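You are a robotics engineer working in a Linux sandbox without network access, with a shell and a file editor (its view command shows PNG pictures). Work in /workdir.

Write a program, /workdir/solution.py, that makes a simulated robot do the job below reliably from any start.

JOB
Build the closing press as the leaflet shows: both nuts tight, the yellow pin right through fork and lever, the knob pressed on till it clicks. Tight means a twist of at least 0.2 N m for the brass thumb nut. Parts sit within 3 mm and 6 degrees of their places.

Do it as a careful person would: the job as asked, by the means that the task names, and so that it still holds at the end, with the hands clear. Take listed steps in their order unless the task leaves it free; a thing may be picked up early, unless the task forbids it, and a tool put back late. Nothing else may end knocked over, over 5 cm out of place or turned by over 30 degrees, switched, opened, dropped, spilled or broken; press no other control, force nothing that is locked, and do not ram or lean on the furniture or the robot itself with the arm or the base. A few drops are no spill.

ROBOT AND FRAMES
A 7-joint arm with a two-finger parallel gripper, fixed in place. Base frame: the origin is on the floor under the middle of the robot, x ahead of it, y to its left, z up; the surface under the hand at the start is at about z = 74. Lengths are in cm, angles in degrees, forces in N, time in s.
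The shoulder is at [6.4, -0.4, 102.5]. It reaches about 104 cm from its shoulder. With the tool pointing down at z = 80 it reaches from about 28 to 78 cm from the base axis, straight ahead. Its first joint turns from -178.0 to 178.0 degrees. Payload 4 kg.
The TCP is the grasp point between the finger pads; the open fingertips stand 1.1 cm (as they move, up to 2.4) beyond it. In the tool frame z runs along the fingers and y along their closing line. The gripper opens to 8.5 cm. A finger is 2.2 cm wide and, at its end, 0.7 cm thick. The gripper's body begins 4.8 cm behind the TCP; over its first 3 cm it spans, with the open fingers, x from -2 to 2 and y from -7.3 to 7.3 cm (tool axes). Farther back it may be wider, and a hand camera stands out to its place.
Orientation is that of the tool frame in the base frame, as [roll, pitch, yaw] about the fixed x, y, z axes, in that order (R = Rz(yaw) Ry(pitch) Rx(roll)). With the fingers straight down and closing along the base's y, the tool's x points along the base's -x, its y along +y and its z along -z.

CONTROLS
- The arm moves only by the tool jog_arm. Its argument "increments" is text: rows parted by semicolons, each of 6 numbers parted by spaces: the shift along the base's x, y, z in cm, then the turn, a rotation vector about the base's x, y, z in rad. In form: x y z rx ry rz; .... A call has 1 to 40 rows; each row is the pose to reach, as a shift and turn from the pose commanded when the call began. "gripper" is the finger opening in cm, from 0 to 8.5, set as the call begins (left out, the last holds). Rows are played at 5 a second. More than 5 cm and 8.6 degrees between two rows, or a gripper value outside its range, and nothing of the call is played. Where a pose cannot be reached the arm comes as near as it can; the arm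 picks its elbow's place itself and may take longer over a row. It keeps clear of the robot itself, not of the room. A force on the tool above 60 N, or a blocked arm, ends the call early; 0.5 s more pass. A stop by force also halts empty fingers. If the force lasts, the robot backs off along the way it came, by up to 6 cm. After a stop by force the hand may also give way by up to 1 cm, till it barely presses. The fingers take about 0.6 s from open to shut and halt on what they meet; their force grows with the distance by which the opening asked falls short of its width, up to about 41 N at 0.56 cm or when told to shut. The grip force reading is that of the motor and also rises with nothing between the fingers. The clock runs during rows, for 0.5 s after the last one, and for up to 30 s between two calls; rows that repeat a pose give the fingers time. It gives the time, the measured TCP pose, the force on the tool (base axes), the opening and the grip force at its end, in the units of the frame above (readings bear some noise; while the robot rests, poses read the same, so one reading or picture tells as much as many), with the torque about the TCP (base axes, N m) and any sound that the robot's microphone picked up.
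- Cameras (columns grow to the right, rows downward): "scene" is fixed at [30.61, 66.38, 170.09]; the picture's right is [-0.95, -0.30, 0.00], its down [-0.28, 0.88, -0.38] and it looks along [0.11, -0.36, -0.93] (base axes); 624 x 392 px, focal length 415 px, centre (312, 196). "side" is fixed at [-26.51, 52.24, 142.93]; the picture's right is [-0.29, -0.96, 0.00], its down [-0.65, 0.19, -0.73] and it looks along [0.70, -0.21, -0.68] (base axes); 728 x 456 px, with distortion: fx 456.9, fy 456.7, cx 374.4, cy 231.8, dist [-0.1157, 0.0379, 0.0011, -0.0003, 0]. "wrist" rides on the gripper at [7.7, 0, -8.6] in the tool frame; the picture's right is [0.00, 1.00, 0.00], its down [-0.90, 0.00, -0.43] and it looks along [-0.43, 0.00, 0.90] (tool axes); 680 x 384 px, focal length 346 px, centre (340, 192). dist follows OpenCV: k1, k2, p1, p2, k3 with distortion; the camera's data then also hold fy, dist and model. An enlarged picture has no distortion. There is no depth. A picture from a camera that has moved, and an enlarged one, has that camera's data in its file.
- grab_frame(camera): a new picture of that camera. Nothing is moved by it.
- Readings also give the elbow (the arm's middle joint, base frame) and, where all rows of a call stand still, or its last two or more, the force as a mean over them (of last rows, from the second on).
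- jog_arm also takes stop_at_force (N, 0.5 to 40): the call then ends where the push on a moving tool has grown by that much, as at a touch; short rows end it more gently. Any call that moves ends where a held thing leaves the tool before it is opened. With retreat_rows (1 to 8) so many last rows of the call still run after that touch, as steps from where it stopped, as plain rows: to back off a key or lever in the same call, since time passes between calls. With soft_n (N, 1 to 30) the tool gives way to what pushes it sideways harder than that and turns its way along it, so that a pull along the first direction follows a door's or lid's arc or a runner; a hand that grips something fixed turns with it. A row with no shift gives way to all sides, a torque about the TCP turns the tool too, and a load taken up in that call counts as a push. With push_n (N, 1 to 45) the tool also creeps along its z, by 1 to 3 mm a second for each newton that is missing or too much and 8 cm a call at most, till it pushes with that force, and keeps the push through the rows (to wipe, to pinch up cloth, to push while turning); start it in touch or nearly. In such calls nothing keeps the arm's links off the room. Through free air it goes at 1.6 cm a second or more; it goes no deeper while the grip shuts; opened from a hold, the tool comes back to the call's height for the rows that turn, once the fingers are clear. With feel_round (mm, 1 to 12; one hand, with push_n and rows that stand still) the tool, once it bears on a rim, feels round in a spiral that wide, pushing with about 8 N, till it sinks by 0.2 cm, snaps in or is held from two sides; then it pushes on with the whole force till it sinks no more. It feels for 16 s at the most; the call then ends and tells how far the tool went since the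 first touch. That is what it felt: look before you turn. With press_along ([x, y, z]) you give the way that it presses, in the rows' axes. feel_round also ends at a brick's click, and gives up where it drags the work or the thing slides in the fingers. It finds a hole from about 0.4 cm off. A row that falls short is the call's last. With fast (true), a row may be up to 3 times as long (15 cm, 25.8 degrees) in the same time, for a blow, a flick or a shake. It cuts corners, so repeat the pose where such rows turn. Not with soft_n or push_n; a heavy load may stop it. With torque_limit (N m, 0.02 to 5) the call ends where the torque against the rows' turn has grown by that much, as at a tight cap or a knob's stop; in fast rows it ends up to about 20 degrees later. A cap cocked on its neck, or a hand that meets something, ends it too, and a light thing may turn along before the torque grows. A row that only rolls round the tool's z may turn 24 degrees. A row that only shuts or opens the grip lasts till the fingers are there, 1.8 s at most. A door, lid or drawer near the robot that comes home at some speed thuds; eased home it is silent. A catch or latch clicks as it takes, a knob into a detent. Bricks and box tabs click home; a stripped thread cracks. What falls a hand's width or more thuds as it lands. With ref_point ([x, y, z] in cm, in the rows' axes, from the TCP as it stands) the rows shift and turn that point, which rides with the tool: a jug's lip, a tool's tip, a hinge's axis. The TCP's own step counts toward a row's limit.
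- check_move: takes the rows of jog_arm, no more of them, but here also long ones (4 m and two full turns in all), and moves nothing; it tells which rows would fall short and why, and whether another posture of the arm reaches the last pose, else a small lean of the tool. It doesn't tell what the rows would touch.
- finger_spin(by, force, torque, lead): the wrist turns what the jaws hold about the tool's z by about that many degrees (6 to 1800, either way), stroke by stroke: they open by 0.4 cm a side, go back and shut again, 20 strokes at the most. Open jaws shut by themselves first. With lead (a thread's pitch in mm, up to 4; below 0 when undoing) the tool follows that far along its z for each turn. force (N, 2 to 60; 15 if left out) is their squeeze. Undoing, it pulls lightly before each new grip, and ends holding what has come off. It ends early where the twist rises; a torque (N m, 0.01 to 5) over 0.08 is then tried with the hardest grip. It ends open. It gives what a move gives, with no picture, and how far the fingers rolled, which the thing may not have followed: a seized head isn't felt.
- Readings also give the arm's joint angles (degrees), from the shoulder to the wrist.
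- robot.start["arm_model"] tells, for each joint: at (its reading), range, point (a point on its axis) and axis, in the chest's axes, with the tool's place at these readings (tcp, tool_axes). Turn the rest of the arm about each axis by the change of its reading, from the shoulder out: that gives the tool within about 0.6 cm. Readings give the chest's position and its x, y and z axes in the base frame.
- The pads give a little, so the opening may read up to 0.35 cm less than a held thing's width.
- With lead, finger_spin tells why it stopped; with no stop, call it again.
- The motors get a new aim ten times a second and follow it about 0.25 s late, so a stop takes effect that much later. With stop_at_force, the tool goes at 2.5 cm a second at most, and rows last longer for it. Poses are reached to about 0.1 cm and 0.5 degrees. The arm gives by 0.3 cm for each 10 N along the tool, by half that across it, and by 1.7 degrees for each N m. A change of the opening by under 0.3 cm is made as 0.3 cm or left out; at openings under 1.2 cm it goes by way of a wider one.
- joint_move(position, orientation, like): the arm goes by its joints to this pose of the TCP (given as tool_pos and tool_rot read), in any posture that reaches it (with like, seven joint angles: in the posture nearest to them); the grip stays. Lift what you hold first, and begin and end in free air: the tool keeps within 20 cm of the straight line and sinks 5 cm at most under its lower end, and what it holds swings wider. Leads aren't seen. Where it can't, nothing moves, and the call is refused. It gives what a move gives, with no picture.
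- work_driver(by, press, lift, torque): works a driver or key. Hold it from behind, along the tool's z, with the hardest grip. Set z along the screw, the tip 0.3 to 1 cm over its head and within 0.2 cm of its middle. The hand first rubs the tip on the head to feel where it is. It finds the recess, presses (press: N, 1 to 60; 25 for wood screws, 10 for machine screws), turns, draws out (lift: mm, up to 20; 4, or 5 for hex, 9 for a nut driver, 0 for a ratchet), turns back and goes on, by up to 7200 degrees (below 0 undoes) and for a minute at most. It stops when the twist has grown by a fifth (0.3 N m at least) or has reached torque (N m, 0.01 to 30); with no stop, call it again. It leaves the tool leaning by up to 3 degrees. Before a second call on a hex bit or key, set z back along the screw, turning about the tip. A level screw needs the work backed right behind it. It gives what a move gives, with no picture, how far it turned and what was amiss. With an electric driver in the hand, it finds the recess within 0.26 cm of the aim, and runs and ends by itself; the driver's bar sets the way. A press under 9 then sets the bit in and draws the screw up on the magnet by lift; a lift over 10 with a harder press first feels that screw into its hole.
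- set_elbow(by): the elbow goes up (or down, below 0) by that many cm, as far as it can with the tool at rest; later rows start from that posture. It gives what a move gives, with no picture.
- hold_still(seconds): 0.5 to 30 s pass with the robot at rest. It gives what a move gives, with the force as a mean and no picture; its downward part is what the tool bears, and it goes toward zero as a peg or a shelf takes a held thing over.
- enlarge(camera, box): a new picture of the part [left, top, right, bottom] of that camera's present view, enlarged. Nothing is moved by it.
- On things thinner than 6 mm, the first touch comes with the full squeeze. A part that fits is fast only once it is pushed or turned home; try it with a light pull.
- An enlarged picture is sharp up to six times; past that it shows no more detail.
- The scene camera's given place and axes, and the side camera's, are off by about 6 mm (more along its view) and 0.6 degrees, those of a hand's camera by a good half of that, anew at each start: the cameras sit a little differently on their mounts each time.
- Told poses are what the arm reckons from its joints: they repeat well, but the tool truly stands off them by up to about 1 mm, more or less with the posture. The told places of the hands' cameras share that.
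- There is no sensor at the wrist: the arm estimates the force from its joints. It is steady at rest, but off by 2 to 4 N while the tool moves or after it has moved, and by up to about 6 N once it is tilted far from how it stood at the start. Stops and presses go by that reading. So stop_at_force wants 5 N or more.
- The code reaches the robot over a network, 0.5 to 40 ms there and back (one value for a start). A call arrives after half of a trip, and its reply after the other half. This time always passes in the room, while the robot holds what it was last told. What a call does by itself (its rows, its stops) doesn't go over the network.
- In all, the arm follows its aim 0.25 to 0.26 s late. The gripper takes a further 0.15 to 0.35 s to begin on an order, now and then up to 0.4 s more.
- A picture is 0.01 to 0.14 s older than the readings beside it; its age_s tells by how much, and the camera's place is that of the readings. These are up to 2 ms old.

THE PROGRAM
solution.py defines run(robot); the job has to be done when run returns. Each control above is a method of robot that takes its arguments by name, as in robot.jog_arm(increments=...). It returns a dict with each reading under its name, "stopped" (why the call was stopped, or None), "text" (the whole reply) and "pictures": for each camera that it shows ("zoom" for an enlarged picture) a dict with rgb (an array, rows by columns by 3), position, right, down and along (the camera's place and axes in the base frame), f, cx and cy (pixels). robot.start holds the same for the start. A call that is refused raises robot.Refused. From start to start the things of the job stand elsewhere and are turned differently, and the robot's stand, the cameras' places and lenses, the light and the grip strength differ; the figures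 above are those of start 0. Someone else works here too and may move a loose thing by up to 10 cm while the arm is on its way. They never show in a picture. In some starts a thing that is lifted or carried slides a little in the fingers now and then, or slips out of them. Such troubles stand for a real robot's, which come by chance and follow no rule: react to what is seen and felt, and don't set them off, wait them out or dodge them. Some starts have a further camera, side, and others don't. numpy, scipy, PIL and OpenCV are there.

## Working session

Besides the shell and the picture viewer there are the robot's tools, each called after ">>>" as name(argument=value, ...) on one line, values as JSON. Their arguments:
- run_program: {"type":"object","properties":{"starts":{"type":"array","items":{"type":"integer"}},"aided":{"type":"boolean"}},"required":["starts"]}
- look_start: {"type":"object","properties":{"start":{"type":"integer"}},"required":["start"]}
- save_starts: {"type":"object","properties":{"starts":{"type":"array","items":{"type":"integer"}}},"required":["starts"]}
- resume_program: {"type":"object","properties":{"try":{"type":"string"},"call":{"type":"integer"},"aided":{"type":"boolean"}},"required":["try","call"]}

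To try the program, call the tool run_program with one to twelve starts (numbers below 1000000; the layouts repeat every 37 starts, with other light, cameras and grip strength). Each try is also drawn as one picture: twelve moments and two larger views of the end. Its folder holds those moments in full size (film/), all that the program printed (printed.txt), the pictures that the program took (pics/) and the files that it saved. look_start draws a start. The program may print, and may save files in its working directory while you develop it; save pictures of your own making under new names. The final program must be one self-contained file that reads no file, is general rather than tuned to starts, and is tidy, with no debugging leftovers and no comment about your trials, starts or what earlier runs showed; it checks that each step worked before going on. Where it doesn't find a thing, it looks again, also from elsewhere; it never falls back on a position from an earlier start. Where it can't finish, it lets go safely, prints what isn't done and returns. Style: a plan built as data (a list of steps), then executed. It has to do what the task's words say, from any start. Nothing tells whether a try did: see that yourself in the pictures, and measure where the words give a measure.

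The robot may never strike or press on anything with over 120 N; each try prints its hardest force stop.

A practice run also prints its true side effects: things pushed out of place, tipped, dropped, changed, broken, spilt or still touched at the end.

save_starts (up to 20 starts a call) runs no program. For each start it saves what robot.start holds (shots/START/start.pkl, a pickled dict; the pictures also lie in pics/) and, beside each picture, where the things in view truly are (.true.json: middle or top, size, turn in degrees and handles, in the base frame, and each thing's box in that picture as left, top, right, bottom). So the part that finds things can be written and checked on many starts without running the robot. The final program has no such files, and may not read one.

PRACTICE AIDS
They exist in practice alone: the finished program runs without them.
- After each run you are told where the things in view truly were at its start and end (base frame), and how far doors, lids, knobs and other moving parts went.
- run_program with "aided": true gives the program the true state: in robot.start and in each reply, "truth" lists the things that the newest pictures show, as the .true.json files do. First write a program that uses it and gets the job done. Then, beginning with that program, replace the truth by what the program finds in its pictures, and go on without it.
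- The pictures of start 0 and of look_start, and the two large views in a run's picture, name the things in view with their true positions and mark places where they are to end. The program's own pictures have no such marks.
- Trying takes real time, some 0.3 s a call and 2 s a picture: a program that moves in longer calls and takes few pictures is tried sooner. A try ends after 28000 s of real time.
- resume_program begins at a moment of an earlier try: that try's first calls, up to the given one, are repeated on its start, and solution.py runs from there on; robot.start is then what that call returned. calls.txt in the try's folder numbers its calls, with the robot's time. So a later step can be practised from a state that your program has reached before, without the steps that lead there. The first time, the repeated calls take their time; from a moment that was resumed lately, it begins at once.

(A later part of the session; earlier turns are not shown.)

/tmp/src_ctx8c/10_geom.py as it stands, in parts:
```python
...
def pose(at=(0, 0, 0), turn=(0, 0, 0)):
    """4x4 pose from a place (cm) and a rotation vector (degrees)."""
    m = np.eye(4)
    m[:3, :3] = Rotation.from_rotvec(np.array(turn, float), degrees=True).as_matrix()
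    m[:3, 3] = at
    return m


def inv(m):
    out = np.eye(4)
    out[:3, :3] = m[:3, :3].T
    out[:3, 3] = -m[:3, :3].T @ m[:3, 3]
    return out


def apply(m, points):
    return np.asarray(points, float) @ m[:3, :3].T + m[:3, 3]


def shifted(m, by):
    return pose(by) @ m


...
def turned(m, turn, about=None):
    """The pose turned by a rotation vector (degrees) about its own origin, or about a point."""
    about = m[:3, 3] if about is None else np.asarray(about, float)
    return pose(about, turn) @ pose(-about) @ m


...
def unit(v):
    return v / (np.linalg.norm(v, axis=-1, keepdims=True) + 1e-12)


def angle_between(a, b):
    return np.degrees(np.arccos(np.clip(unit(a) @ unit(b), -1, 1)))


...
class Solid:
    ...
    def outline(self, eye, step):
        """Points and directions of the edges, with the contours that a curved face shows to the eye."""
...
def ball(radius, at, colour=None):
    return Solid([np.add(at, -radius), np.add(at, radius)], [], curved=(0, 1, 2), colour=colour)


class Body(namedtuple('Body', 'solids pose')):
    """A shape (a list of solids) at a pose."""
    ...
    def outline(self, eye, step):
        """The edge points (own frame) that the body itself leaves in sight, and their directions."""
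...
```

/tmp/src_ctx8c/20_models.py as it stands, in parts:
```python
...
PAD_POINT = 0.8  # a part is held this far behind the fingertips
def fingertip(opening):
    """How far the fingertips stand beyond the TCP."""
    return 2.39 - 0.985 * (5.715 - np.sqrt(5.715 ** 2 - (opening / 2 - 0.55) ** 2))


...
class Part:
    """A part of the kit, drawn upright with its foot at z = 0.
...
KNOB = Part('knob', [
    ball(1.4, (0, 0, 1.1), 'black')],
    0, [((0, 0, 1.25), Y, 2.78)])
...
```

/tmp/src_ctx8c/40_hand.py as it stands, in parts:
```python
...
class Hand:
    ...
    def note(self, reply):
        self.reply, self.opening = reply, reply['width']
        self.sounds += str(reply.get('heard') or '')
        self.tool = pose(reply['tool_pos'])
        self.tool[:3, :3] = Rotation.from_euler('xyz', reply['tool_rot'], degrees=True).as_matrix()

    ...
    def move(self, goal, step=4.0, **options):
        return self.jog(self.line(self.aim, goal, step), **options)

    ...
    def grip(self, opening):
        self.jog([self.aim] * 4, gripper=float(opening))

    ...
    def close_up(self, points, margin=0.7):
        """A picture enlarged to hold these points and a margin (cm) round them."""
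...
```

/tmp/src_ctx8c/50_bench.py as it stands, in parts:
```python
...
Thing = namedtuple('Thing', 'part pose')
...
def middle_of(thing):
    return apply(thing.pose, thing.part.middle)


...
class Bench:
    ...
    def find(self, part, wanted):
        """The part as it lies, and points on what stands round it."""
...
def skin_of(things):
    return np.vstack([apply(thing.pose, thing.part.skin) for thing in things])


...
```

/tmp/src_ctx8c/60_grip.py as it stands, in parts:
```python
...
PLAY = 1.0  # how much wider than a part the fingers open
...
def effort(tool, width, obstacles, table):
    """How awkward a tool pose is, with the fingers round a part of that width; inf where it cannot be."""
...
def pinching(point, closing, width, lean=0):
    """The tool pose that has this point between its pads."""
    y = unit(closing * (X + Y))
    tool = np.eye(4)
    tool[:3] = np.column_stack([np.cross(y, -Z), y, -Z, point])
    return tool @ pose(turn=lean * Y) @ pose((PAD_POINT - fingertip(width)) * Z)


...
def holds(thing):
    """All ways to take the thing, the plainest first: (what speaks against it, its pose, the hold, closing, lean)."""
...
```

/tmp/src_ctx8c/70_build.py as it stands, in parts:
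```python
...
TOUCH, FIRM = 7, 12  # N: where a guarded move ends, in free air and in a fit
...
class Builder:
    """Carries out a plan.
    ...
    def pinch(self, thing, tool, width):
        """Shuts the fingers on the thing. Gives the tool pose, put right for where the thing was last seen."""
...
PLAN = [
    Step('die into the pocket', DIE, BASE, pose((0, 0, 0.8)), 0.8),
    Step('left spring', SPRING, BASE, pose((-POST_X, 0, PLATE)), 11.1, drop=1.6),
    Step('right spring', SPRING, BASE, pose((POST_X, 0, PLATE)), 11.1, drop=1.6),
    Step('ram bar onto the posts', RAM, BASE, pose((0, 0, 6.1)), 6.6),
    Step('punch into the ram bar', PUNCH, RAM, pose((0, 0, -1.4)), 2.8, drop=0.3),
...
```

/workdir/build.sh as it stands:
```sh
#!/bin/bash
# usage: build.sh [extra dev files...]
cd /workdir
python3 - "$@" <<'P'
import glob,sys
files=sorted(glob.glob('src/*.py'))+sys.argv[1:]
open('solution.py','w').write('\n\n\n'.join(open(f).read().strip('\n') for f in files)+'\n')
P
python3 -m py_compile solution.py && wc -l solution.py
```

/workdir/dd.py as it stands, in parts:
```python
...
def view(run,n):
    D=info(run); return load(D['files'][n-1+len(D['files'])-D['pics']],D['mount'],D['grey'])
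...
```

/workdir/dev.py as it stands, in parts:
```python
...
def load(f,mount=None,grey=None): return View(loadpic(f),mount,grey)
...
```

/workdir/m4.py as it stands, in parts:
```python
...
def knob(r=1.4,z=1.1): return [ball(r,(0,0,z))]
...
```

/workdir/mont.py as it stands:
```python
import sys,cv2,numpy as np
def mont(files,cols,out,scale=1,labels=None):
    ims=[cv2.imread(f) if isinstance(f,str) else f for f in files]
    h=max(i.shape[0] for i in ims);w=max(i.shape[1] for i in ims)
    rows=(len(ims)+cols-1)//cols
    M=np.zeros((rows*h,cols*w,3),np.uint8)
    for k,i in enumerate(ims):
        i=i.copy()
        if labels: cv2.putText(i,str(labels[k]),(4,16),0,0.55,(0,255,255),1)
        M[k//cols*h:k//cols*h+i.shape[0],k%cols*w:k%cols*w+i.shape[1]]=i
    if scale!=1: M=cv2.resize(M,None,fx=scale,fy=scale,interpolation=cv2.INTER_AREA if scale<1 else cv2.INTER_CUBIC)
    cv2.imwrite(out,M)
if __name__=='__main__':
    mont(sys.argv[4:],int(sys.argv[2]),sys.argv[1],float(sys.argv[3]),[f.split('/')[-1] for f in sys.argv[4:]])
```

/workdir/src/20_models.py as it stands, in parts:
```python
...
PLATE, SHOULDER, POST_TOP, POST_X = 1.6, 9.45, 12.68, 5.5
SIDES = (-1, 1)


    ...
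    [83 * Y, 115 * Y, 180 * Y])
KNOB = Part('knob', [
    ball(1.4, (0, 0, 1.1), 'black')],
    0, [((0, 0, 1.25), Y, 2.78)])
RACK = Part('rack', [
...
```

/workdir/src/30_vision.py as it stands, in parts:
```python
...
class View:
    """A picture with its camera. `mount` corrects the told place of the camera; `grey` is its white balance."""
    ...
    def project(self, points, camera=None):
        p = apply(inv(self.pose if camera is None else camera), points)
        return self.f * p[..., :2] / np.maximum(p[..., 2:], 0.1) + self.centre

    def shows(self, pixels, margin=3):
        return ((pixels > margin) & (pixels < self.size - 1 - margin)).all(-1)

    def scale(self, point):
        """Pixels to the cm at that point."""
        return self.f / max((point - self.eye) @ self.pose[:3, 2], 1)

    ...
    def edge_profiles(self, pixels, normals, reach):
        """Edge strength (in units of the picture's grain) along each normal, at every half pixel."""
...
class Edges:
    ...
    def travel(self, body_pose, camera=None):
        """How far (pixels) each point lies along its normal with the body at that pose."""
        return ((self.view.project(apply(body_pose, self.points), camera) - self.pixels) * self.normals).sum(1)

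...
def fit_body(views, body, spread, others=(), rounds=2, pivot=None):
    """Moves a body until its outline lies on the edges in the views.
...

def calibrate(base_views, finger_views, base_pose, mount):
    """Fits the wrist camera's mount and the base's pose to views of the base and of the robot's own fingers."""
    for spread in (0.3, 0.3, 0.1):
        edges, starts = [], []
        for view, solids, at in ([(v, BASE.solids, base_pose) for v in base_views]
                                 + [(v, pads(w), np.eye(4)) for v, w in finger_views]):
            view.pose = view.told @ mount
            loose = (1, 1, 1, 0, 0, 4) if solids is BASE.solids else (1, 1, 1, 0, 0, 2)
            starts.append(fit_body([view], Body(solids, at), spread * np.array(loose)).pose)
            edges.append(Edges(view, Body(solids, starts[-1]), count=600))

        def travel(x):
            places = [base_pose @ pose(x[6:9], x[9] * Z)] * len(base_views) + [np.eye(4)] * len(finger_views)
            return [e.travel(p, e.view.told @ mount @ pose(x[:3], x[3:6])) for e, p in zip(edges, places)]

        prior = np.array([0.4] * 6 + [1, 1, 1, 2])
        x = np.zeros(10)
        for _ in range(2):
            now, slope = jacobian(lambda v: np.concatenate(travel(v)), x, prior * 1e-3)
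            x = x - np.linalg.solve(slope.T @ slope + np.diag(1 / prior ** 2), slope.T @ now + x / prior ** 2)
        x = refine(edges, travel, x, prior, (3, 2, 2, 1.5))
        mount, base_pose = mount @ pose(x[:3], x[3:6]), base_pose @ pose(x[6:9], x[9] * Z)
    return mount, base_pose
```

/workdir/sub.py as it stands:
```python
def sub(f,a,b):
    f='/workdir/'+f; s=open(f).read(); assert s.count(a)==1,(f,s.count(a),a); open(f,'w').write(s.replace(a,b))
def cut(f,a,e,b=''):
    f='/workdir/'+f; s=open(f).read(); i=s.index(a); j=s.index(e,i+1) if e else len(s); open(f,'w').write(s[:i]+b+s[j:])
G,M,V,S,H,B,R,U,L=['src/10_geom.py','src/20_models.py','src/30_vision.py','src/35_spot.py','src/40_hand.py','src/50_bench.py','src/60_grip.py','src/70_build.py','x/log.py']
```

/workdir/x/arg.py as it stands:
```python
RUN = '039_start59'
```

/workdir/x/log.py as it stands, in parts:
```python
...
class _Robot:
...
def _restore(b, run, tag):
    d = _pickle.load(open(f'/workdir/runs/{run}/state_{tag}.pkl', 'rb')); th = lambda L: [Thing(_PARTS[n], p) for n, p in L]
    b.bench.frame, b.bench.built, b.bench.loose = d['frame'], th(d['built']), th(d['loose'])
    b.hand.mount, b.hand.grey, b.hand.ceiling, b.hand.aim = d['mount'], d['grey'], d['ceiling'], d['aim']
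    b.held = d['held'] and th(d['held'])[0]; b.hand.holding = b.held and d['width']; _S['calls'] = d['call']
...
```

View /workdir/v/a.png

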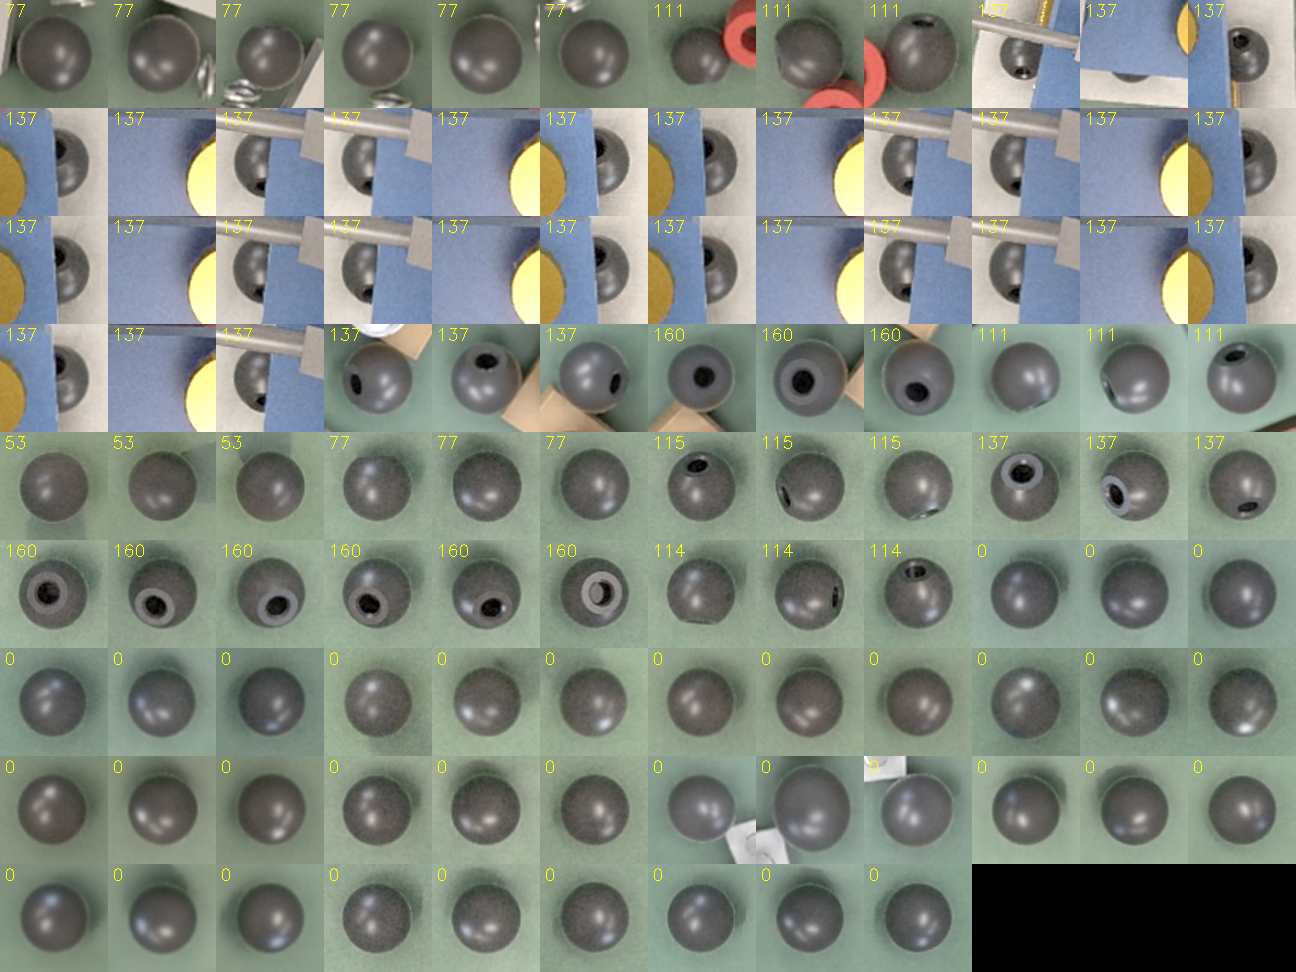

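```bash
cd /workdir
cat > x/knob2.py <<'E'
def _kt():
    t = [t for t in _S['truth'] if t['name'] == 'black ball knob']
    return t[0] if t else None
def low_views(b, knob, around):
    hand, width, views = b.hand, knob.part.holds[0][2], []
    for side in (0, 120, 240):
        tools = [pinching(middle_of(knob), pose(turn=(side + yaw) * Z)[:3, 1], width, -25) @ pose(-3.5 * Z)
                 for yaw in (-30, -15, 0, 15, 30)]
        costs = [effort(tool, width, around, b.table) for tool in tools]
        if min(costs) < np.inf:
            hand.travel(tools[np.argmin(costs)], gripper=width + PLAY)
            views.append(hand.close_up(skin_of([knob]), 1))
    return views
def run(robot):
    b = Builder(_Robot(robot), PLAN); _restore(b, RUN, FROM); hand = b.hand; data = []
    rng = np.random.default_rng(int(abs(robot.start['tool_pos'][0]) * 100)); down = -Z
    try:
        thing, around = b.find(KNOB)
        for goal in GOALS:
            around = np.vstack([around, skin_of(b.bench.built)])
            views = low_views(b, thing, around); t = _kt(); note('STATE', len(views), t['tilt'], down)
            data.append(dict(run=RUN, tilt=t['tilt'], guess=down, pose=thing.pose, views=[(v.rgb, v.f, v.centre, v.pose, v.grey) for v in views]))
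            c = middle_of(thing); options = []
            if t['tilt'] < 5: down = -Z
            for yaw in rng.permutation(24) * 15:
                y = pose(turn=yaw * Z)[:3, 1]
                for turn in range(10, 90, 2):
                    new = pose(turn=turn * y)[:3, :3] @ down
                    if abs(angle_between(new, -Z) - goal) < 2:
                        tool = pinching(c + 0.1 * Z, y, 2.78, -turn / 2); end = turned(tool, turn * y, c)
                        if max(effort(p, 2.78, around, b.table - 0.1) for p in (tool, end)) < np.inf: options.append((tool, turn, new))
                        break
            if not options: note('no way to', goal); continue
            tool, turn, down = options[0]
            tool = b.pinch(thing, tool, 2.78); c = apply(tool, (fingertip(2.78) - PAD_POINT) * Z) - 0.1 * Z
            hand.move(shifted(tool, 1 * Z))
            end = turned(tool, turn * tool[:3, 1], c); end = shifted(end, (b.table + 1.35 - c[2]) * Z)
            hand.move(shifted(end, 0.7 * Z)); hand.move(shifted(end, -0.05 * Z), step=0.2, stop_at_force=TOUCH)
            hand.grip(3.8); hand.move(shifted(hand.aim, -2.5 * end[:3, 2]), step=1)
            b.bench.hint = Thing(KNOB, pose([*c[:2], b.table + 0.2]))
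            thing, around = b.find(KNOB); note('GOAL', goal, 'is', _kt()['tilt'])
    except (Trouble, GiveUp) as e: print('Trouble', e)
    finally: _pickle.dump(data, open('low.pkl', 'wb'))
E
python3 - <<'E'
import pickle,glob,numpy as np
for f in sorted(glob.glob('/workdir/runs/03[59]*/state_0.pkl')):
    d=pickle.load(open(f,'rb')); k=[p for n,p in d['loose'] if n=='knob']
    near=min(np.linalg.norm((p-k[0])[:2,3]) for n,p in d['loose'] if n!='knob')
    print(f.split('/')[-2], d['call'], (np.linalg.inv(d['frame'])@k[0])[:2,3].round(1), round(np.hypot(k[0][0,3]-6,k[0][1,3])), round(near,1), d['grey'].round(2))
E
```

```text
035_start13 42 [  7.6 -13.1] 34 8.5 [ 0.05 -0.06  5.07]
035_start14 85 [  5.6 -19.7] 42 10.3 [ 0.04 -0.09  5.17]
035_start16 85 [-2.2 -9.6] 52 9.1 [ 0.03 -0.02  4.73]
035_start17 180 [ -3.  -13.1] 41 9.4 [ 0.   -0.05  5.01]
035_start19 41 [ -9.8 -11.4] 43 10.5 [ 0.07 -0.11  4.88]
035_start20 46 [ -6.1 -20.8] 44 8.4 [ 0.08 -0.11  5.08]
035_start24 42 [  5.4 -11.9] 35 6.9 [ 0.02 -0.07  5.07]
035_start36 41 [ -5.4 -19.7] 42 9.5 [ 0.06 -0.1   5.13]
035_start6 44 [  9.3 -22.4] 40 11.8 [ 0.03 -0.08  5.12]
039_start37 41 [  2.1 -15.8] 36 8.8 [ 0.   -0.1   4.94]
039_start41 54 [ -2.2 -12. ] 43 6.1 [ 0.04 -0.09  5.  ]
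039_start49 41 [-10.3 -16.6] 41 5.8 [ 0.03 -0.08  5.18]
039_start59 41 [ -2.7 -21.7] 40 7.4 [ 0.03 -0.08  5.08]
039_start62 42 [  2.6 -22.5] 29 10.0 [ 0.05 -0.09  5.11]
039_start63 88 [  9.  -21.7] 40 10.7 [ 0.07 -0.09  5.14]
039_start64 42 [ -3.8 -14.8] 36 6.7 [ 0.07 -0.13  5.24]
039_start65 44 [  3.3 -19.3] 42 5.9 [ 0.05 -0.07  5.14]
039_start66 40 [  1.1 -21.4] 38 7.7 [-0.02 -0.03  5.05]
039_start71 46 [  4.7 -17.1] 28 7.5 [ 0.01 -0.07  4.94]
039_start72 40 [-18.7  -4.9] 55 8.3 [ 0.09 -0.12  5.04]
```

```bash
cd /workdir && echo "RUN, FROM, GOALS = '035_start19', 0, [50, 25, 80, 112, 50, 80, 137, 100, 50]" > x/arg.py && ./build.sh x/log.py x/arg.py x/knob2.py
```

```text
1977 solution.py
```

>>> resume_program(try="035_start19", call=41, aided=true)

```text
start 19: the program ran to its end; ended at 537 s after 224 calls; force stops 0; side effects: none; picture: runs/042_start19/film.png
truly, at the start (base frame, cm): brass die middle [22.5, 22.9, 75.1], turned -42.0 degrees; ram bar middle [18.1, 47.4, 74.7], turned -46.0 degrees; black punch middle [40.4, 47.3, 75.9], turned -87.0 degrees; blue bridge middle [38.7, 16.3, 76.5], turned -126.0 degrees; push rod middle [46.3, 47.1, 75.9], turned -29.0 degrees; steel lever middle [13.0, 40.2, 75.4], turned 93.0 degrees; yellow pivot pin middle [56.7, 21.7, 74.6], turned 98.0 degrees; return spring middle [45.0, 42.2, 76.2], turned 15.0 degrees; red spacer middle [38.4, 29.9, 75.0], turned -72.0 degrees; return spring middle [32.3, 31.9, 76.2], turned -125.0 degrees; red spacer middle [30.2, 53.2, 75.0], turned -8.0 degrees; black ball knob middle [24.2, 38.8, 75.3], turned 56.0 degrees; brass thumb nut middle [25.5, 55.8, 74.7], turned 43.0 degrees; brass thumb nut middle [35.1, 56.2, 74.7], turned -34.0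 degrees; grey outlet spout middle [13.9, 63.2, 78.3], turned -45.0 degrees; red catch cup middle [6.0, 55.5, 76.4], turned -45.0 degrees
truly, at the end (base frame, cm): brass die middle [22.5, 22.9, 75.1], turned -42.0 degrees; ram bar middle [18.1, 47.4, 74.7], turned -46.0 degrees; black punch middle [40.4, 47.3, 75.9], turned -87.0 degrees; blue bridge middle [38.7, 16.3, 76.5], turned -126.0 degrees; push rod middle [46.3, 47.1, 75.9], turned -29.0 degrees; steel lever middle [13.0, 40.2, 75.4], turned 93.0 degrees; yellow pivot pin middle [56.7, 21.7, 74.6], turned 98.0 degrees; return spring middle [45.0, 42.2, 76.2], turned 15.0 degrees; red spacer middle [38.4, 29.9, 75.0], turned -72.0 degrees; return spring middle [32.3, 31.9, 76.2], turned -125.0 degrees; red spacer middle [30.2, 53.2, 75.0], turned -8.0 degrees; black ball knob middle [28.8, 36.8, 75.3], turned 24.0 degrees; brass thumb nut middle [25.5, 55.8, 74.7], turned 43.0 degrees; brass thumb nut middle [35.1, 56.2, 74.7], turned -34.0 degrees; pin rack middle [54.1, 29.4, 75.1], turned -45.0 degrees; grey outlet spout middle [13.9, 63.2, 78.3], turned -45.0 degrees
```

```bash
cd /workdir && grep -h "STATE\|GOAL\|no way\|TROUBLE" runs/042_start19/log.txt | tr '\n' ';'; cat > k_low.py <<'E'
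from dev import *
def low_data(pattern='runs/*/low.pkl'):
    out=[]
    for f in sorted(glob.glob(pattern)):
        for o in pickle.load(open(f,'rb')):
            V=[]
            for rgb,ff,cen,P,g in o['views']:
                v=View.__new__(View); v.rgb,v.grey,v.f,v.centre,v.pose=rgb,g,ff,cen,P; v.size=np.array(rgb.shape[1::-1]); v._slopes,v._masks=None,{}; V.append(v)
            o['V']=V; o['file']=f; out.append(o)
    return out
if __name__=='__main__':
    ims=[];lab=[]
    for o in low_data(sys.argv[1]):
        c=apply(o['pose'],(0,0,1.1))
        for v in o['V']+[None]*(3-len(o['V'])):
            if v is None: ims.append(np.zeros((140,140,3),np.uint8)); lab.append(''); continue
            s=int(v.scale(c)*4); im=cv2.getRectSubPix(v.rgb[:,:,::-1].copy(),(s,s),tuple(v.project(c))); im=np.clip((im/255.)**0.7*330,0,255).astype(np.uint8)
            ims.append(cv2.resize(im,(140,140),interpolation=cv2.INTER_AREA)); lab.append(o['tilt'])
    mont(ims,9,'v/a.png',1,lab)
E
python3 k_low.py runs/042*/low.pkl
```

```text
STATE 3 0 [-0. -0. -1.];GOAL 50 is 137;STATE 3 137 [-0.64  0.37 -0.67];GOAL 25 is 137;STATE 3 137 [-0.32  0.28 -0.9 ];GOAL 80 is 114;STATE 3 114 [-0.8   0.56 -0.19];GOAL 112 is 77;STATE 3 77 [-0.78  0.51  0.37];GOAL 50 is 137;STATE 3 137 [-0.66  0.4  -0.63];GOAL 80 is 77;STATE 3 77 [-0.55  0.81 -0.2 ];GOAL 137 is 77;STATE 3 77 [-0.28  0.65  0.71];GOAL 100 is 115;STATE 3 115 [-0.35  0.92  0.2 ];GOAL 50 is 137;
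```

View /workdir/v/a.png

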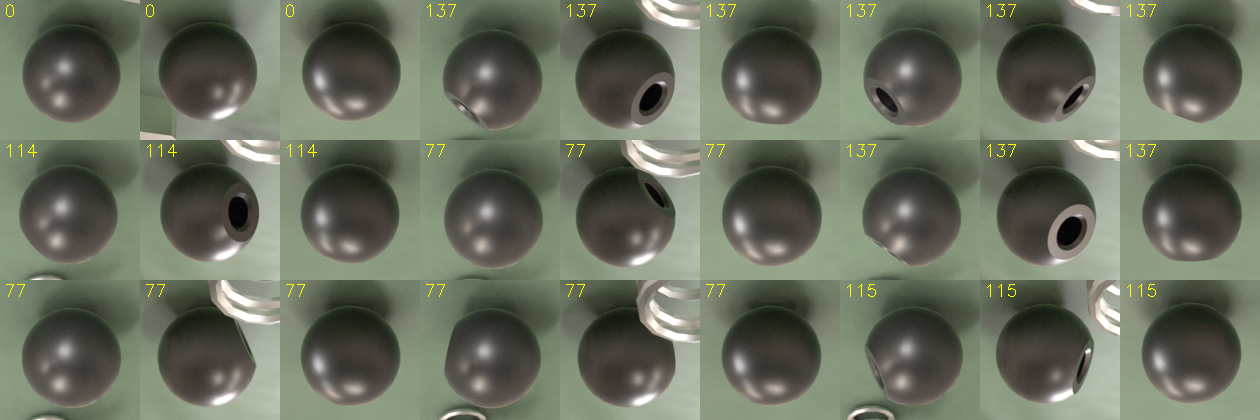

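```bash
cd /workdir && python3 - <<'E'
from sub import *
sub(M,"""KNOB = Part('knob', [
    ball(1.4, (0, 0, 1.1), 'black')],
    0, [((0, 0, 1.25), Y, 2.78)])""","""KNOB = Part('knob', [
    ball(KNOB_RADIUS, (0, 0, KNOB_FLAT), 'black')],
    0, [((0, 0, 1.25), Y, 2.78)], tips=[77 * Y, 113 * Y, 137 * Y])""")
sub(M,"SIDES = (-1, 1)\n","KNOB_RADIUS, KNOB_FLAT, KNOB_BORE = 1.4, 1.1, 0.41  # a ball, cut flat that far from its middle, and bored there\nSIDES = (-1, 1)\n")
sub(V,"def calibrate(","""def bore_evidence(view, middle, ways):
    \"\"\"How much (sq cm) of a knob's picture speaks for each of these ways of its bore.

    The bore is darker than the ball; where the ball is cut flat, what lies behind it shows.
    \"\"\"
    eye, cell = view.eye - middle, 0.06
    across = unit(np.cross(eye, Z))
    steps = np.arange(-KNOB_RADIUS, KNOB_RADIUS, cell)
    points = np.array([a * across + b * unit(np.cross(eye, across)) for a in steps for b in steps])
    points = points[np.linalg.norm(points, axis=1) < KNOB_RADIUS - 0.04]
    tones, behind = (view.tones(view.project(middle + p)) for p in (points, (KNOB_RADIUS + 0.1) * unit(points)))
    dark = np.clip(3 * (np.median(tones[:, 2]) - tones[:, 2] - 0.55), -1, 1)
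    see_through = np.clip(2 - 8 * np.linalg.norm(tones - behind, axis=1), -1, 1)
    rays = unit(points - eye)
    nearest = eye - (rays @ eye)[:, None] * rays
    off = (nearest ** 2).sum(1, keepdims=True)
    rate, beyond = rays @ ways.T, nearest @ ways.T - KNOB_FLAT
    cut = beyond > np.abs(rate) * np.sqrt(KNOB_RADIUS ** 2 - off)
    bore = (rate < 0) & (beyond ** 2 < rate ** 2 * (KNOB_FLAT ** 2 + KNOB_BORE ** 2 - off))
    return cell ** 2 * (dark @ bore + see_through @ cut)


def calibrate(""")
E
cat > k_det.py <<'E'
from k_low import *
import time
ways=unit(np.random.default_rng(0).normal(size=(4000,3)))
ims=[];lab=[]
for o in low_data(sys.argv[1] if len(sys.argv)>1 else 'runs/*/low.pkl'):
    t=time.time(); C=[apply(fit_body([v],Body(KNOB.solids,o['pose']),(0.2,0.2,0.05,0,0,0)).pose,KNOB.middle) for v in o['V']]
    E=[bore_evidence(v,c,ways) for v,c in zip(o['V'],C)]; m=sum(E); k=m.argmax(); w=ways[k]
    far=m[ways@w<0.8].max()
    print(o['file'].split('/')[1],len(C),'tilt',o['tilt'],'found %.0f'%angle_between(w,-Z),'merit %.2f'%m[k],np.array([e[k] for e in E]).round(2),'next %.2f'%far,'%.1fs'%(time.time()-t))
    for v,c in zip(o['V'],C):
        im=np.clip((v.rgb[:,:,::-1]/255.)**0.7*330,0,255).astype(np.uint8).copy(); u=unit(np.cross(w,[.3,.2,.9])); vv=np.cross(w,u)
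        for r in (0.41,0.866):
            for a in np.linspace(0,6.28,30): cv2.circle(im,tuple(v.project(c+1.1*w+r*(np.cos(a)*u+np.sin(a)*vv)).round().astype(int).tolist()),2,(0,255,255) if w@(v.eye-c-1.1*w)>0 else (255,0,255),-1)
        s=int(v.scale(c)*4); ims.append(cv2.resize(cv2.getRectSubPix(im,(s,s),tuple(v.project(c))),(140,140),interpolation=cv2.INTER_AREA)); lab.append(o['tilt'])
    for _ in range(3-len(C)): ims.append(np.zeros((140,140,3),np.uint8)); lab.append('')
mont(ims,9,'v/a.png',1,lab)
E
python3 k_det.py
```

```text
042_start19 3 tilt 0 found 62 merit 0.15 [0.   0.15 0.  ] next 0.13 0.6s
042_start19 3 tilt 137 found 62 merit 0.10 [0.  0.1 0. ] next 0.03 0.4s
042_start19 3 tilt 137 found 136 merit 0.21 [0.16 0.03 0.01] next 0.09 0.4s
042_start19 3 tilt 114 found 113 merit 0.34 [-0.01  0.36  0.  ] next 0.09 0.4s
042_start19 3 tilt 77 found 62 merit 0.13 [0.   0.13 0.  ] next 0.06 0.4s
042_start19 3 tilt 137 found 138 merit 0.33 [ 0.03  0.38 -0.07] next 0.09 0.4s
042_start19 3 tilt 77 found 63 merit 0.13 [0.   0.13 0.  ] next 0.06 0.4s
042_start19 3 tilt 77 found 63 merit 0.15 [0.   0.15 0.  ] next 0.07 0.4s
042_start19 3 tilt 115 found 66 merit 0.14 [0.   0.14 0.  ] next 0.07 0.4s
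```

View /workdir/v/a.png

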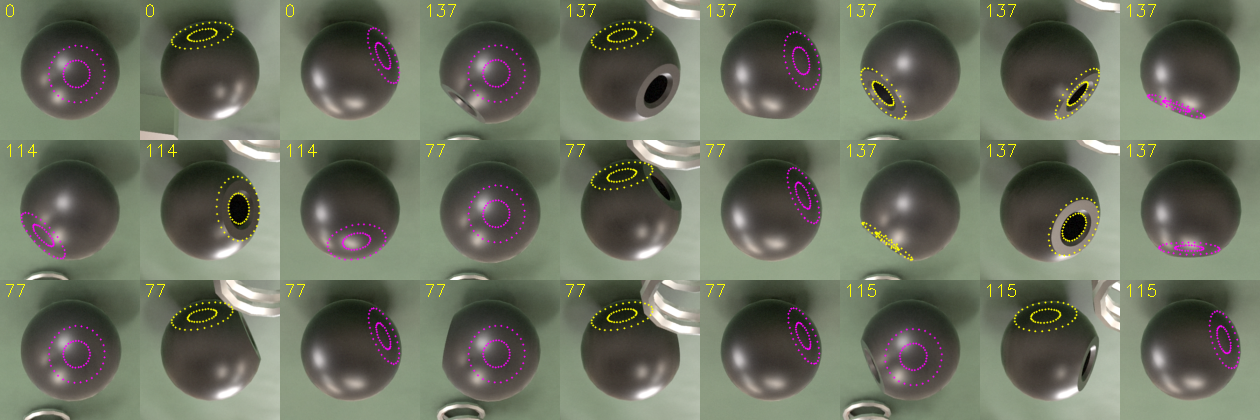

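```bash
cd /workdir && python3 - <<'E'
from sub import *
cut(V,"def bore_evidence(","def calibrate(",'''def bore_evidence(view, middle, ways):
    """How far the edges in the view speak for each of these ways of a knob's bore, rather than for a plain ball."""
    def met(points, steps):
        pixels = view.project(middle + points)
        ahead = view.project(middle + points + steps) - pixels
        strength = view.edge_profiles(pixels, unit(ahead)[:, ::-1] * [1, -1], 2).max(1)
        return np.linalg.norm(ahead, axis=1) / view.scale(middle) * (strength / (strength + 6) - 0.35)

    eye = view.eye - middle
    contour, tangents = ball(KNOB_RADIUS, 0 * Z).outline(eye, 0.1)
    evidence = -met(contour, 0.1 * tangents) @ (contour @ ways.T > KNOB_FLAT)
    a = unit(np.cross(ways, eye))
    b = np.cross(ways, a)
    for radius, t in itertools.product((np.sqrt(KNOB_RADIUS ** 2 - KNOB_FLAT ** 2), KNOB_BORE), np.arange(0, 6.2, 0.2)):
        points = KNOB_FLAT * ways + radius * (np.cos(t) * a + np.sin(t) * b)
        in_sight = (ways @ eye > KNOB_FLAT) | (points @ eye > KNOB_RADIUS ** 2) & (radius > KNOB_BORE)
        evidence += in_sight * met(points, 0.2 * radius * (np.cos(t) * b - np.sin(t) * a))
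    return evidence


''')
E
python3 k_det.py
```

```text
042_start19 3 tilt 0 found 162 merit 0.78 [ 0.86 -0.23  0.15] next 0.69 1.1s
042_start19 3 tilt 137 found 134 merit 1.51 [ 1.35  0.56 -0.4 ] next 0.59 1.1s
042_start19 3 tilt 137 found 134 merit 2.33 [0.84 1.09 0.39] next 0.62 1.1s
042_start19 3 tilt 114 found 111 merit 1.97 [0.05 1.92 0.  ] next 1.37 1.1s
042_start19 3 tilt 77 found 80 merit 0.64 [0.   0.63 0.02] next 0.64 1.1s
042_start19 3 tilt 137 found 133 merit 2.93 [0.94 1.86 0.12] next 0.76 1.1s
042_start19 3 tilt 77 found 62 merit 0.83 [0.03 0.79 0.  ] next 0.66 1.1s
042_start19 3 tilt 77 found 51 merit 1.58 [0.   1.58 0.  ] next 0.58 1.1s
042_start19 3 tilt 115 found 111 merit 3.01 [2.12 0.89 0.  ] next 0.83 1.1s
```

View /workdir/v/a.png

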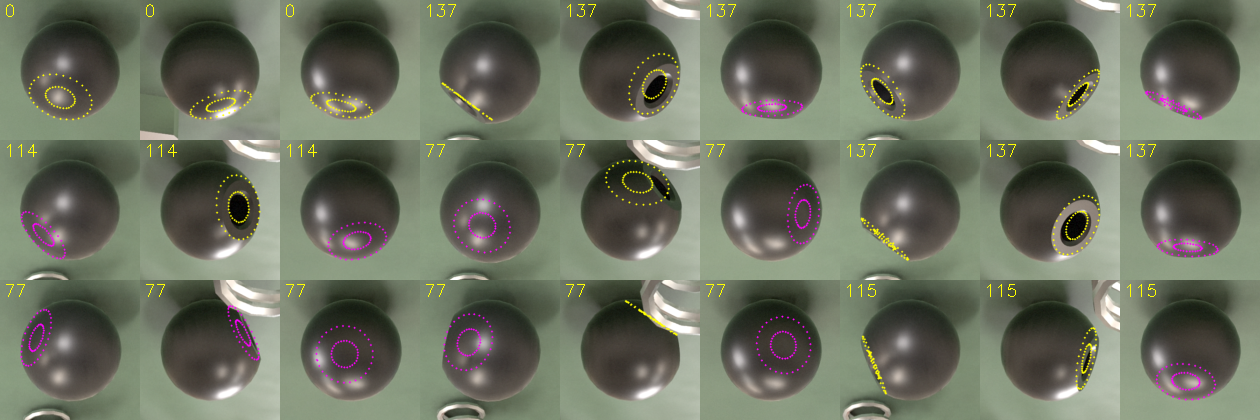

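```bash
cd /workdir && python3 - <<'E'
from sub import *
K='x/knob2.py'
sub(K,"for side in (0, 120, 240):","for side in range(0, 360, 60):")
sub(K,"for yaw in (-30, -15, 0, 15, 30)]","for yaw in (-15, 0, 15)]")
sub(K,"            if t['tilt'] < 5: down = -Z\n","            a = np.radians(t['tilt']); down = np.sin(a) * unit(down * (X + Y)) - np.cos(a) * Z; data[-1]['guess'] = down\n            data[-1]['others'] = [(o.part.name, o.pose) for o in b.bench.built + b.bench.loose if o.part is not KNOB]\n")
E
echo "RUN, FROM, GOALS = '039_start72', 0, [77, 20, 77, 113, 77, 54, 77, 137, 77, 30]" > x/arg.py && ./build.sh x/log.py x/arg.py x/knob2.py
```

```text
1999 solution.py
```

>>> resume_program(try="039_start72", call=40, aided=true)

```text
start 72: the program ran to its end; ended at 529 s after 200 calls; force stops 0; side effects: none; picture: runs/043_start72/film.png
truly, at the start (base frame, cm): brass die middle [36.2, 54.0, 75.1], turned -171.0 degrees; ram bar middle [28.2, 30.1, 74.7], turned 42.0 degrees; black punch middle [48.4, 38.4, 75.9], turned 115.0 degrees; blue bridge middle [35.4, 19.7, 76.5], turned -40.0 degrees; push rod middle [44.2, 22.2, 75.9], turned 152.0 degrees; steel lever middle [18.3, 44.5, 75.4], turned 62.0 degrees; yellow pivot pin middle [43.8, 49.6, 74.6], turned -126.0 degrees; return spring middle [8.8, 53.5, 76.2], turned 121.0 degrees; red spacer middle [25.9, 70.6, 75.0], turned -44.0 degrees; return spring middle [27.2, 54.7, 76.2], turned 19.0 degrees; red spacer middle [14.7, 39.2, 75.0], turned -23.0 degrees; black ball knob middle [19.0, 53.3, 75.3], turned 166.0 degrees; brass thumb nut middle [27.7, 62.5, 74.7], turned 145.0 degrees; brass thumb nut middle [29.3, 40.1, 74.7], turned 36.0 degrees; pin rack middle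 [50.5, 32.9, 75.1], turned -45.0 degrees
truly, at the end (base frame, cm): brass die middle [36.2, 54.0, 75.1], turned -171.0 degrees; ram bar middle [28.2, 30.1, 74.7], turned 42.0 degrees; black punch middle [48.4, 38.4, 75.9], turned 115.0 degrees; blue bridge middle [35.4, 19.7, 76.5], turned -40.0 degrees; push rod middle [44.2, 22.2, 75.9], turned 152.0 degrees; steel lever middle [18.3, 44.5, 75.4], turned 62.0 degrees; yellow pivot pin middle [43.8, 49.6, 74.6], turned -126.0 degrees; return spring middle [8.8, 53.5, 76.2], turned 121.0 degrees; red spacer middle [25.9, 70.6, 75.0], turned -44.0 degrees; return spring middle [27.2, 54.7, 76.2], turned 19.0 degrees; red spacer middle [14.7, 39.2, 75.0], turned -23.0 degrees; black ball knob middle [19.6, 52.4, 75.3], turned 166.0 degrees; brass thumb nut middle [27.7, 62.5, 74.7], turned 145.0 degrees; brass thumb nut middle [29.3, 40.1, 74.7], turned 36.0 degrees; grey outlet spout middle [10.4, 66.7, 78.3], turned -45.0 degrees; yellow funnel middle [14.3, 72.3, 77.8], turned -45.0 degrees
```

```bash
cd /workdir && grep -h "STATE\|GOAL\|no way\|TROUBLE" runs/043_start72/log.txt | tr '\n' ';'; sed -i 's/\[None\]\*(3-len/[None]*(6-len/; s/mont(ims,9/mont(ims,12/; s/(140,140/(110,110/g' k_low.py; python3 k_low.py runs/043*/low.pkl;  echo "RUN, FROM, GOALS = '039_start66', 0, [77, 54, 77, 113, 77, 54, 77, 137, 160, 113, 77, 15]" > x/arg.py && ./build.sh x/log.py x/arg.py x/knob2.py
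```

```text
STATE 6 0 [-0. -0. -1.];no way to 77;STATE 6 0 [-0. -0. -1.];GOAL 20 is 0;STATE 6 0 [ 0.3  -0.08 -0.95];no way to 77;STATE 6 0 [ 0. -0. -1.];no way to 113;STATE 6 0 [ 0. -0. -1.];no way to 77;STATE 6 0 [ 0. -0. -1.];no way to 54;STATE 6 0 [ 0. -0. -1.];no way to 77;STATE 6 0 [ 0. -0. -1.];no way to 137;STATE 6 0 [ 0. -0. -1.];no way to 77;STATE 6 0 [ 0. -0. -1.];GOAL 30 is 0;1999 solution.py
```

View /workdir/v/a.png

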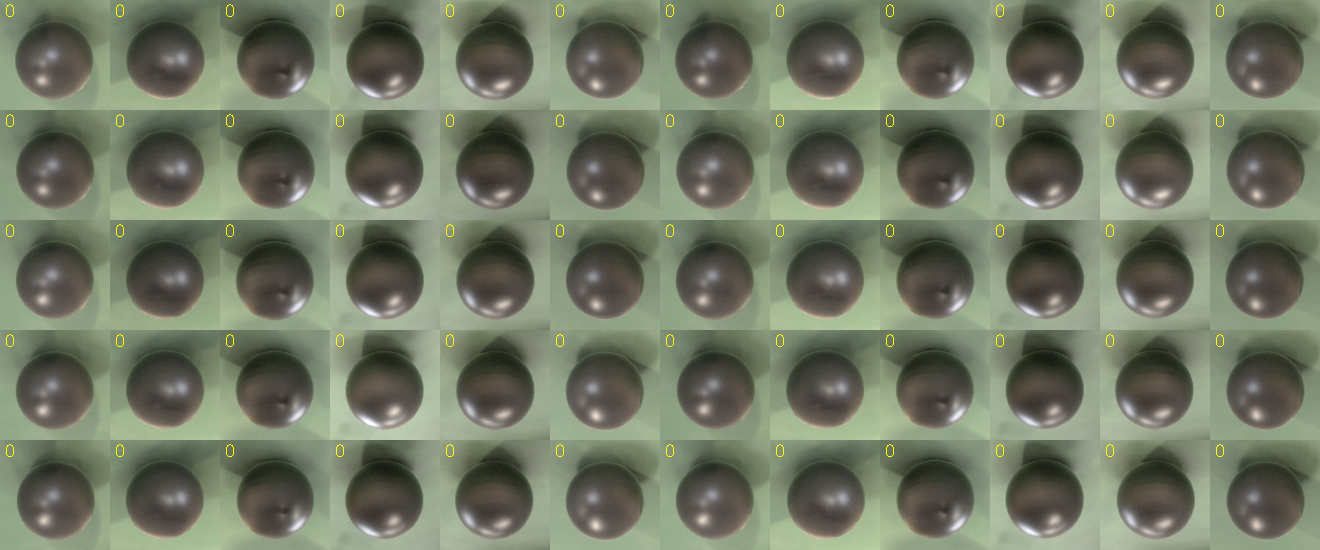

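```bash
cd /workdir && python3 - <<'E'
from sub import *
K='x/knob2.py'
sub(K,"tool = pinching(c + 0.1 * Z, y, 2.78, -turn / 2); end","tool = pinching(np.r_[c[:2], b.table + 1.35], y, 2.78, -turn / 2); end")
sub(K,"c = apply(tool, (fingertip(2.78) - PAD_POINT) * Z) - 0.1 * Z","c = apply(tool, (fingertip(2.78) - PAD_POINT) * Z) - (0.25 if t['tilt'] < 5 else 0.05) * Z")
sub(K,"b.table - 0.1)","b.table - 0.3)")
sub(K,"            views = low_views(b, thing, around); t = _kt();","            views = low_views(b, thing, around) if moved else []; t = _kt(); moved = False;")
sub(K,"            tool, turn, down = options[0]\n","            tool, turn, down = options[0]; moved = True\n")
sub(K,"; down = -Z\n","; down = -Z; moved = True\n")
E
./build.sh x/log.py x/arg.py x/knob2.py
```

```text
1999 solution.py
```

>>> resume_program(try="039_start66", call=40, aided=true)

```text
start 66: the program ran to its end; ended at 744 s after 342 calls; force stops 0; side effects: none; picture: runs/044_start66/film.png
truly, at the start (base frame, cm): brass die middle [42.1, 29.2, 75.1], turned 113.0 degrees; ram bar middle [18.7, 50.5, 74.7], turned -48.0 degrees; black punch middle [53.3, 34.0, 75.9], turned 24.0 degrees; blue bridge middle [34.0, 39.2, 76.5], turned -53.0 degrees; push rod middle [30.2, 63.0, 75.9], turned -117.0 degrees; steel lever middle [14.9, 45.6, 75.4], turned -135.0 degrees; yellow pivot pin middle [49.8, 49.3, 74.6], turned 4.0 degrees; return spring middle [12.7, 58.6, 76.2], turned -19.0 degrees; red spacer middle [24.6, 75.1, 75.0], turned 20.0 degrees; return spring middle [39.8, 58.2, 76.2], turned 172.0 degrees; red spacer middle [8.5, 44.6, 75.0], turned -107.0 degrees; black ball knob middle [21.4, 34.8, 75.3], turned 116.0 degrees; brass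 thumb nut middle [4.3, 59.9, 74.7], turned -155.0 degrees; brass thumb nut middle [26.7, 50.3, 74.7], turned -18.0 degrees
truly, at the end (base frame, cm): brass die middle [42.1, 29.2, 75.1], turned 113.0 degrees; ram bar middle [18.7, 50.5, 74.7], turned -48.0 degrees; black punch middle [53.3, 34.0, 75.9], turned 24.0 degrees; blue bridge middle [34.0, 39.2, 76.5], turned -53.0 degrees; push rod middle [30.2, 63.0, 75.9], turned -117.0 degrees; steel lever middle [14.9, 45.6, 75.4], turned -135.0 degrees; yellow pivot pin middle [49.8, 49.3, 74.6], turned 4.0 degrees; return spring middle [12.7, 58.6, 76.2], turned -19.0 degrees; red spacer middle [24.6, 75.1, 75.0], turned 20.0 degrees; return spring middle [39.8, 58.2, 76.2], turned 172.0 degrees; red spacer middle [8.5, 44.6, 75.0], turned -107.0 degrees; black ball knob middle [22.2, 35.5, 75.3], turned -146.0 degrees; brass thumb nut middle [4.3, 59.9, 74.7], turned -155.0 degrees; brass thumb nut middle [26.7, 50.3, 74.7], turned -18.0 degrees; pin rack middle [50.5, 40.0, 75.1], turned -45.0 degrees; red catch cup middle [2.4, 66.1, 76.4], turned -45.0 degrees
```

```bash
cd /workdir && grep -h "GOAL\|no way\|TROUBLE" runs/044_start66/log.txt | tr '\n' ';'; python3 k_low.py runs/044*/low.pkl
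```

```text
GOAL 77 is 77;GOAL 54 is 53;GOAL 77 is 77;GOAL 113 is 111;GOAL 77 is 77;GOAL 54 is 53;GOAL 77 is 77;GOAL 137 is 137;GOAL 160 is 160;GOAL 113 is 111;GOAL 77 is 77;GOAL 15 is 0;
```

View /workdir/v/a.png

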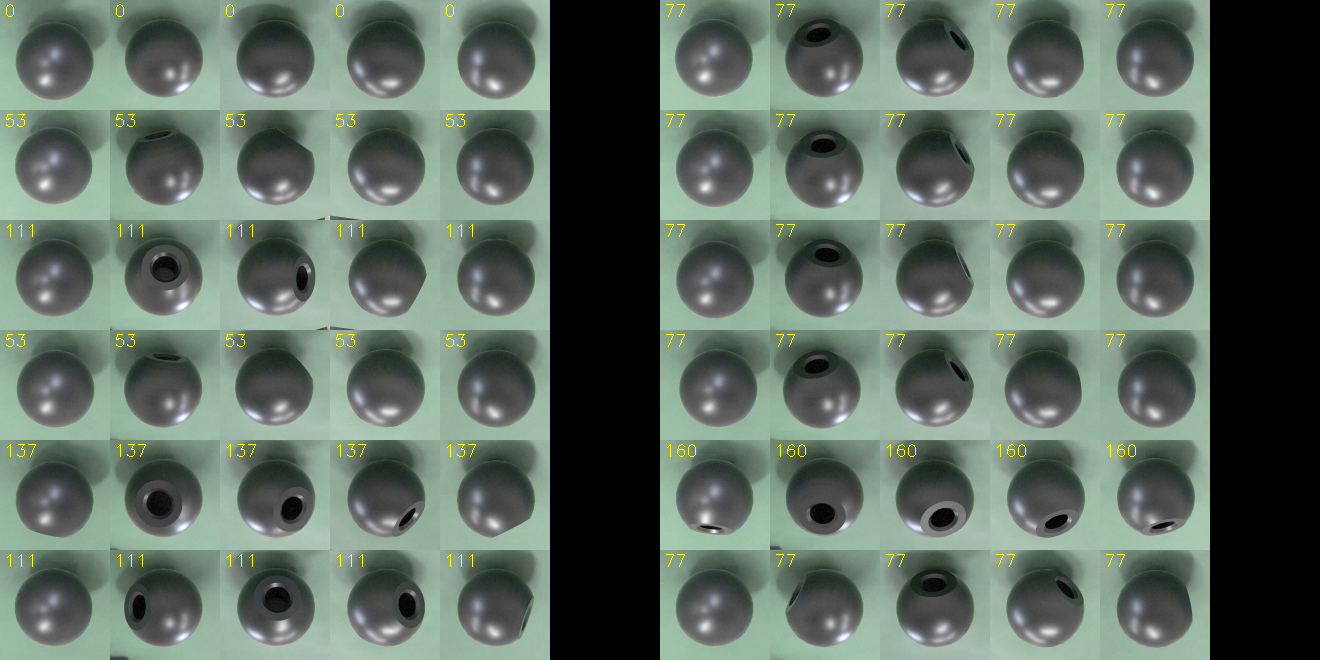

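```bash
cd /workdir && cat > k_geo.py <<'E'
from k_low import *
from scipy.optimize import minimize
D=low_data()
for o in D:
    o['C']=[apply(fit_body([v],Body(KNOB.solids,o['pose']),(0.2,0.2,0.05,0,0,0)).pose,KNOB.middle) for v in o['V']]
pickle.dump([o['C'] for o in D],open('k_centres.pkl','wb'))
def ring(v,c,w,level,r):
    u=unit(np.cross(w,[.3,.2,.9])); vv=np.cross(w,u); t=np.linspace(0,6.283,60,endpoint=False)[:,None]
    P=c+level*w+r*(np.cos(t)*u+np.sin(t)*vv); T=np.cos(t)*vv-np.sin(t)*u
    px=v.project(P); n=unit(v.project(P+.01*T)-px)[:,::-1]*[1,-1]
    g=v.edge_profiles(px,n,1).mean(1); return (g/(g+6)).mean()
rng=np.random.default_rng(0)
for o in D:
    if o['tilt']<100 or '044' not in o['file']: continue
    best=(0,None)
    def score(x):
        w=unit(o['guess']+x[:3]); return sum(ring(v,c,w,np.sqrt(1.96-x[3]**2),x[3])+ring(v,c,w,np.sqrt(1.96-x[3]**2)-x[5],x[4]) for v,c in zip(o['V'],o['C']) if w@unit(v.eye-c)>0.3)
    x=np.array([0,0,0,.8,.4,.05]); s=score(x)
    for k in range(2500):
        y=x+rng.normal(size=6)*np.array([.15,.15,.15,.05,.04,.04])*(0.1**(k/2500))*rng.random(); t=score(y)
        if t>s: x,s=y,t
    print(o['tilt'],round(angle_between(o['guess']+x[:3],-Z)),round(angle_between(o['guess']+x[:3],o['guess'])),x[3:],np.sqrt(1.96-x[3]**2).round(2),round(s,2))
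E
python3 k_geo.py
```

```text
111 111 3 [0.806 0.43  0.061] 1.14 2.74
137 136 10 [0.796 0.428 0.039] 1.15 3.67
160 160 8 [0.797 0.422 0.07 ] 1.15 6.84
111 111 3 [0.803 0.431 0.06 ] 1.15 3.82
```

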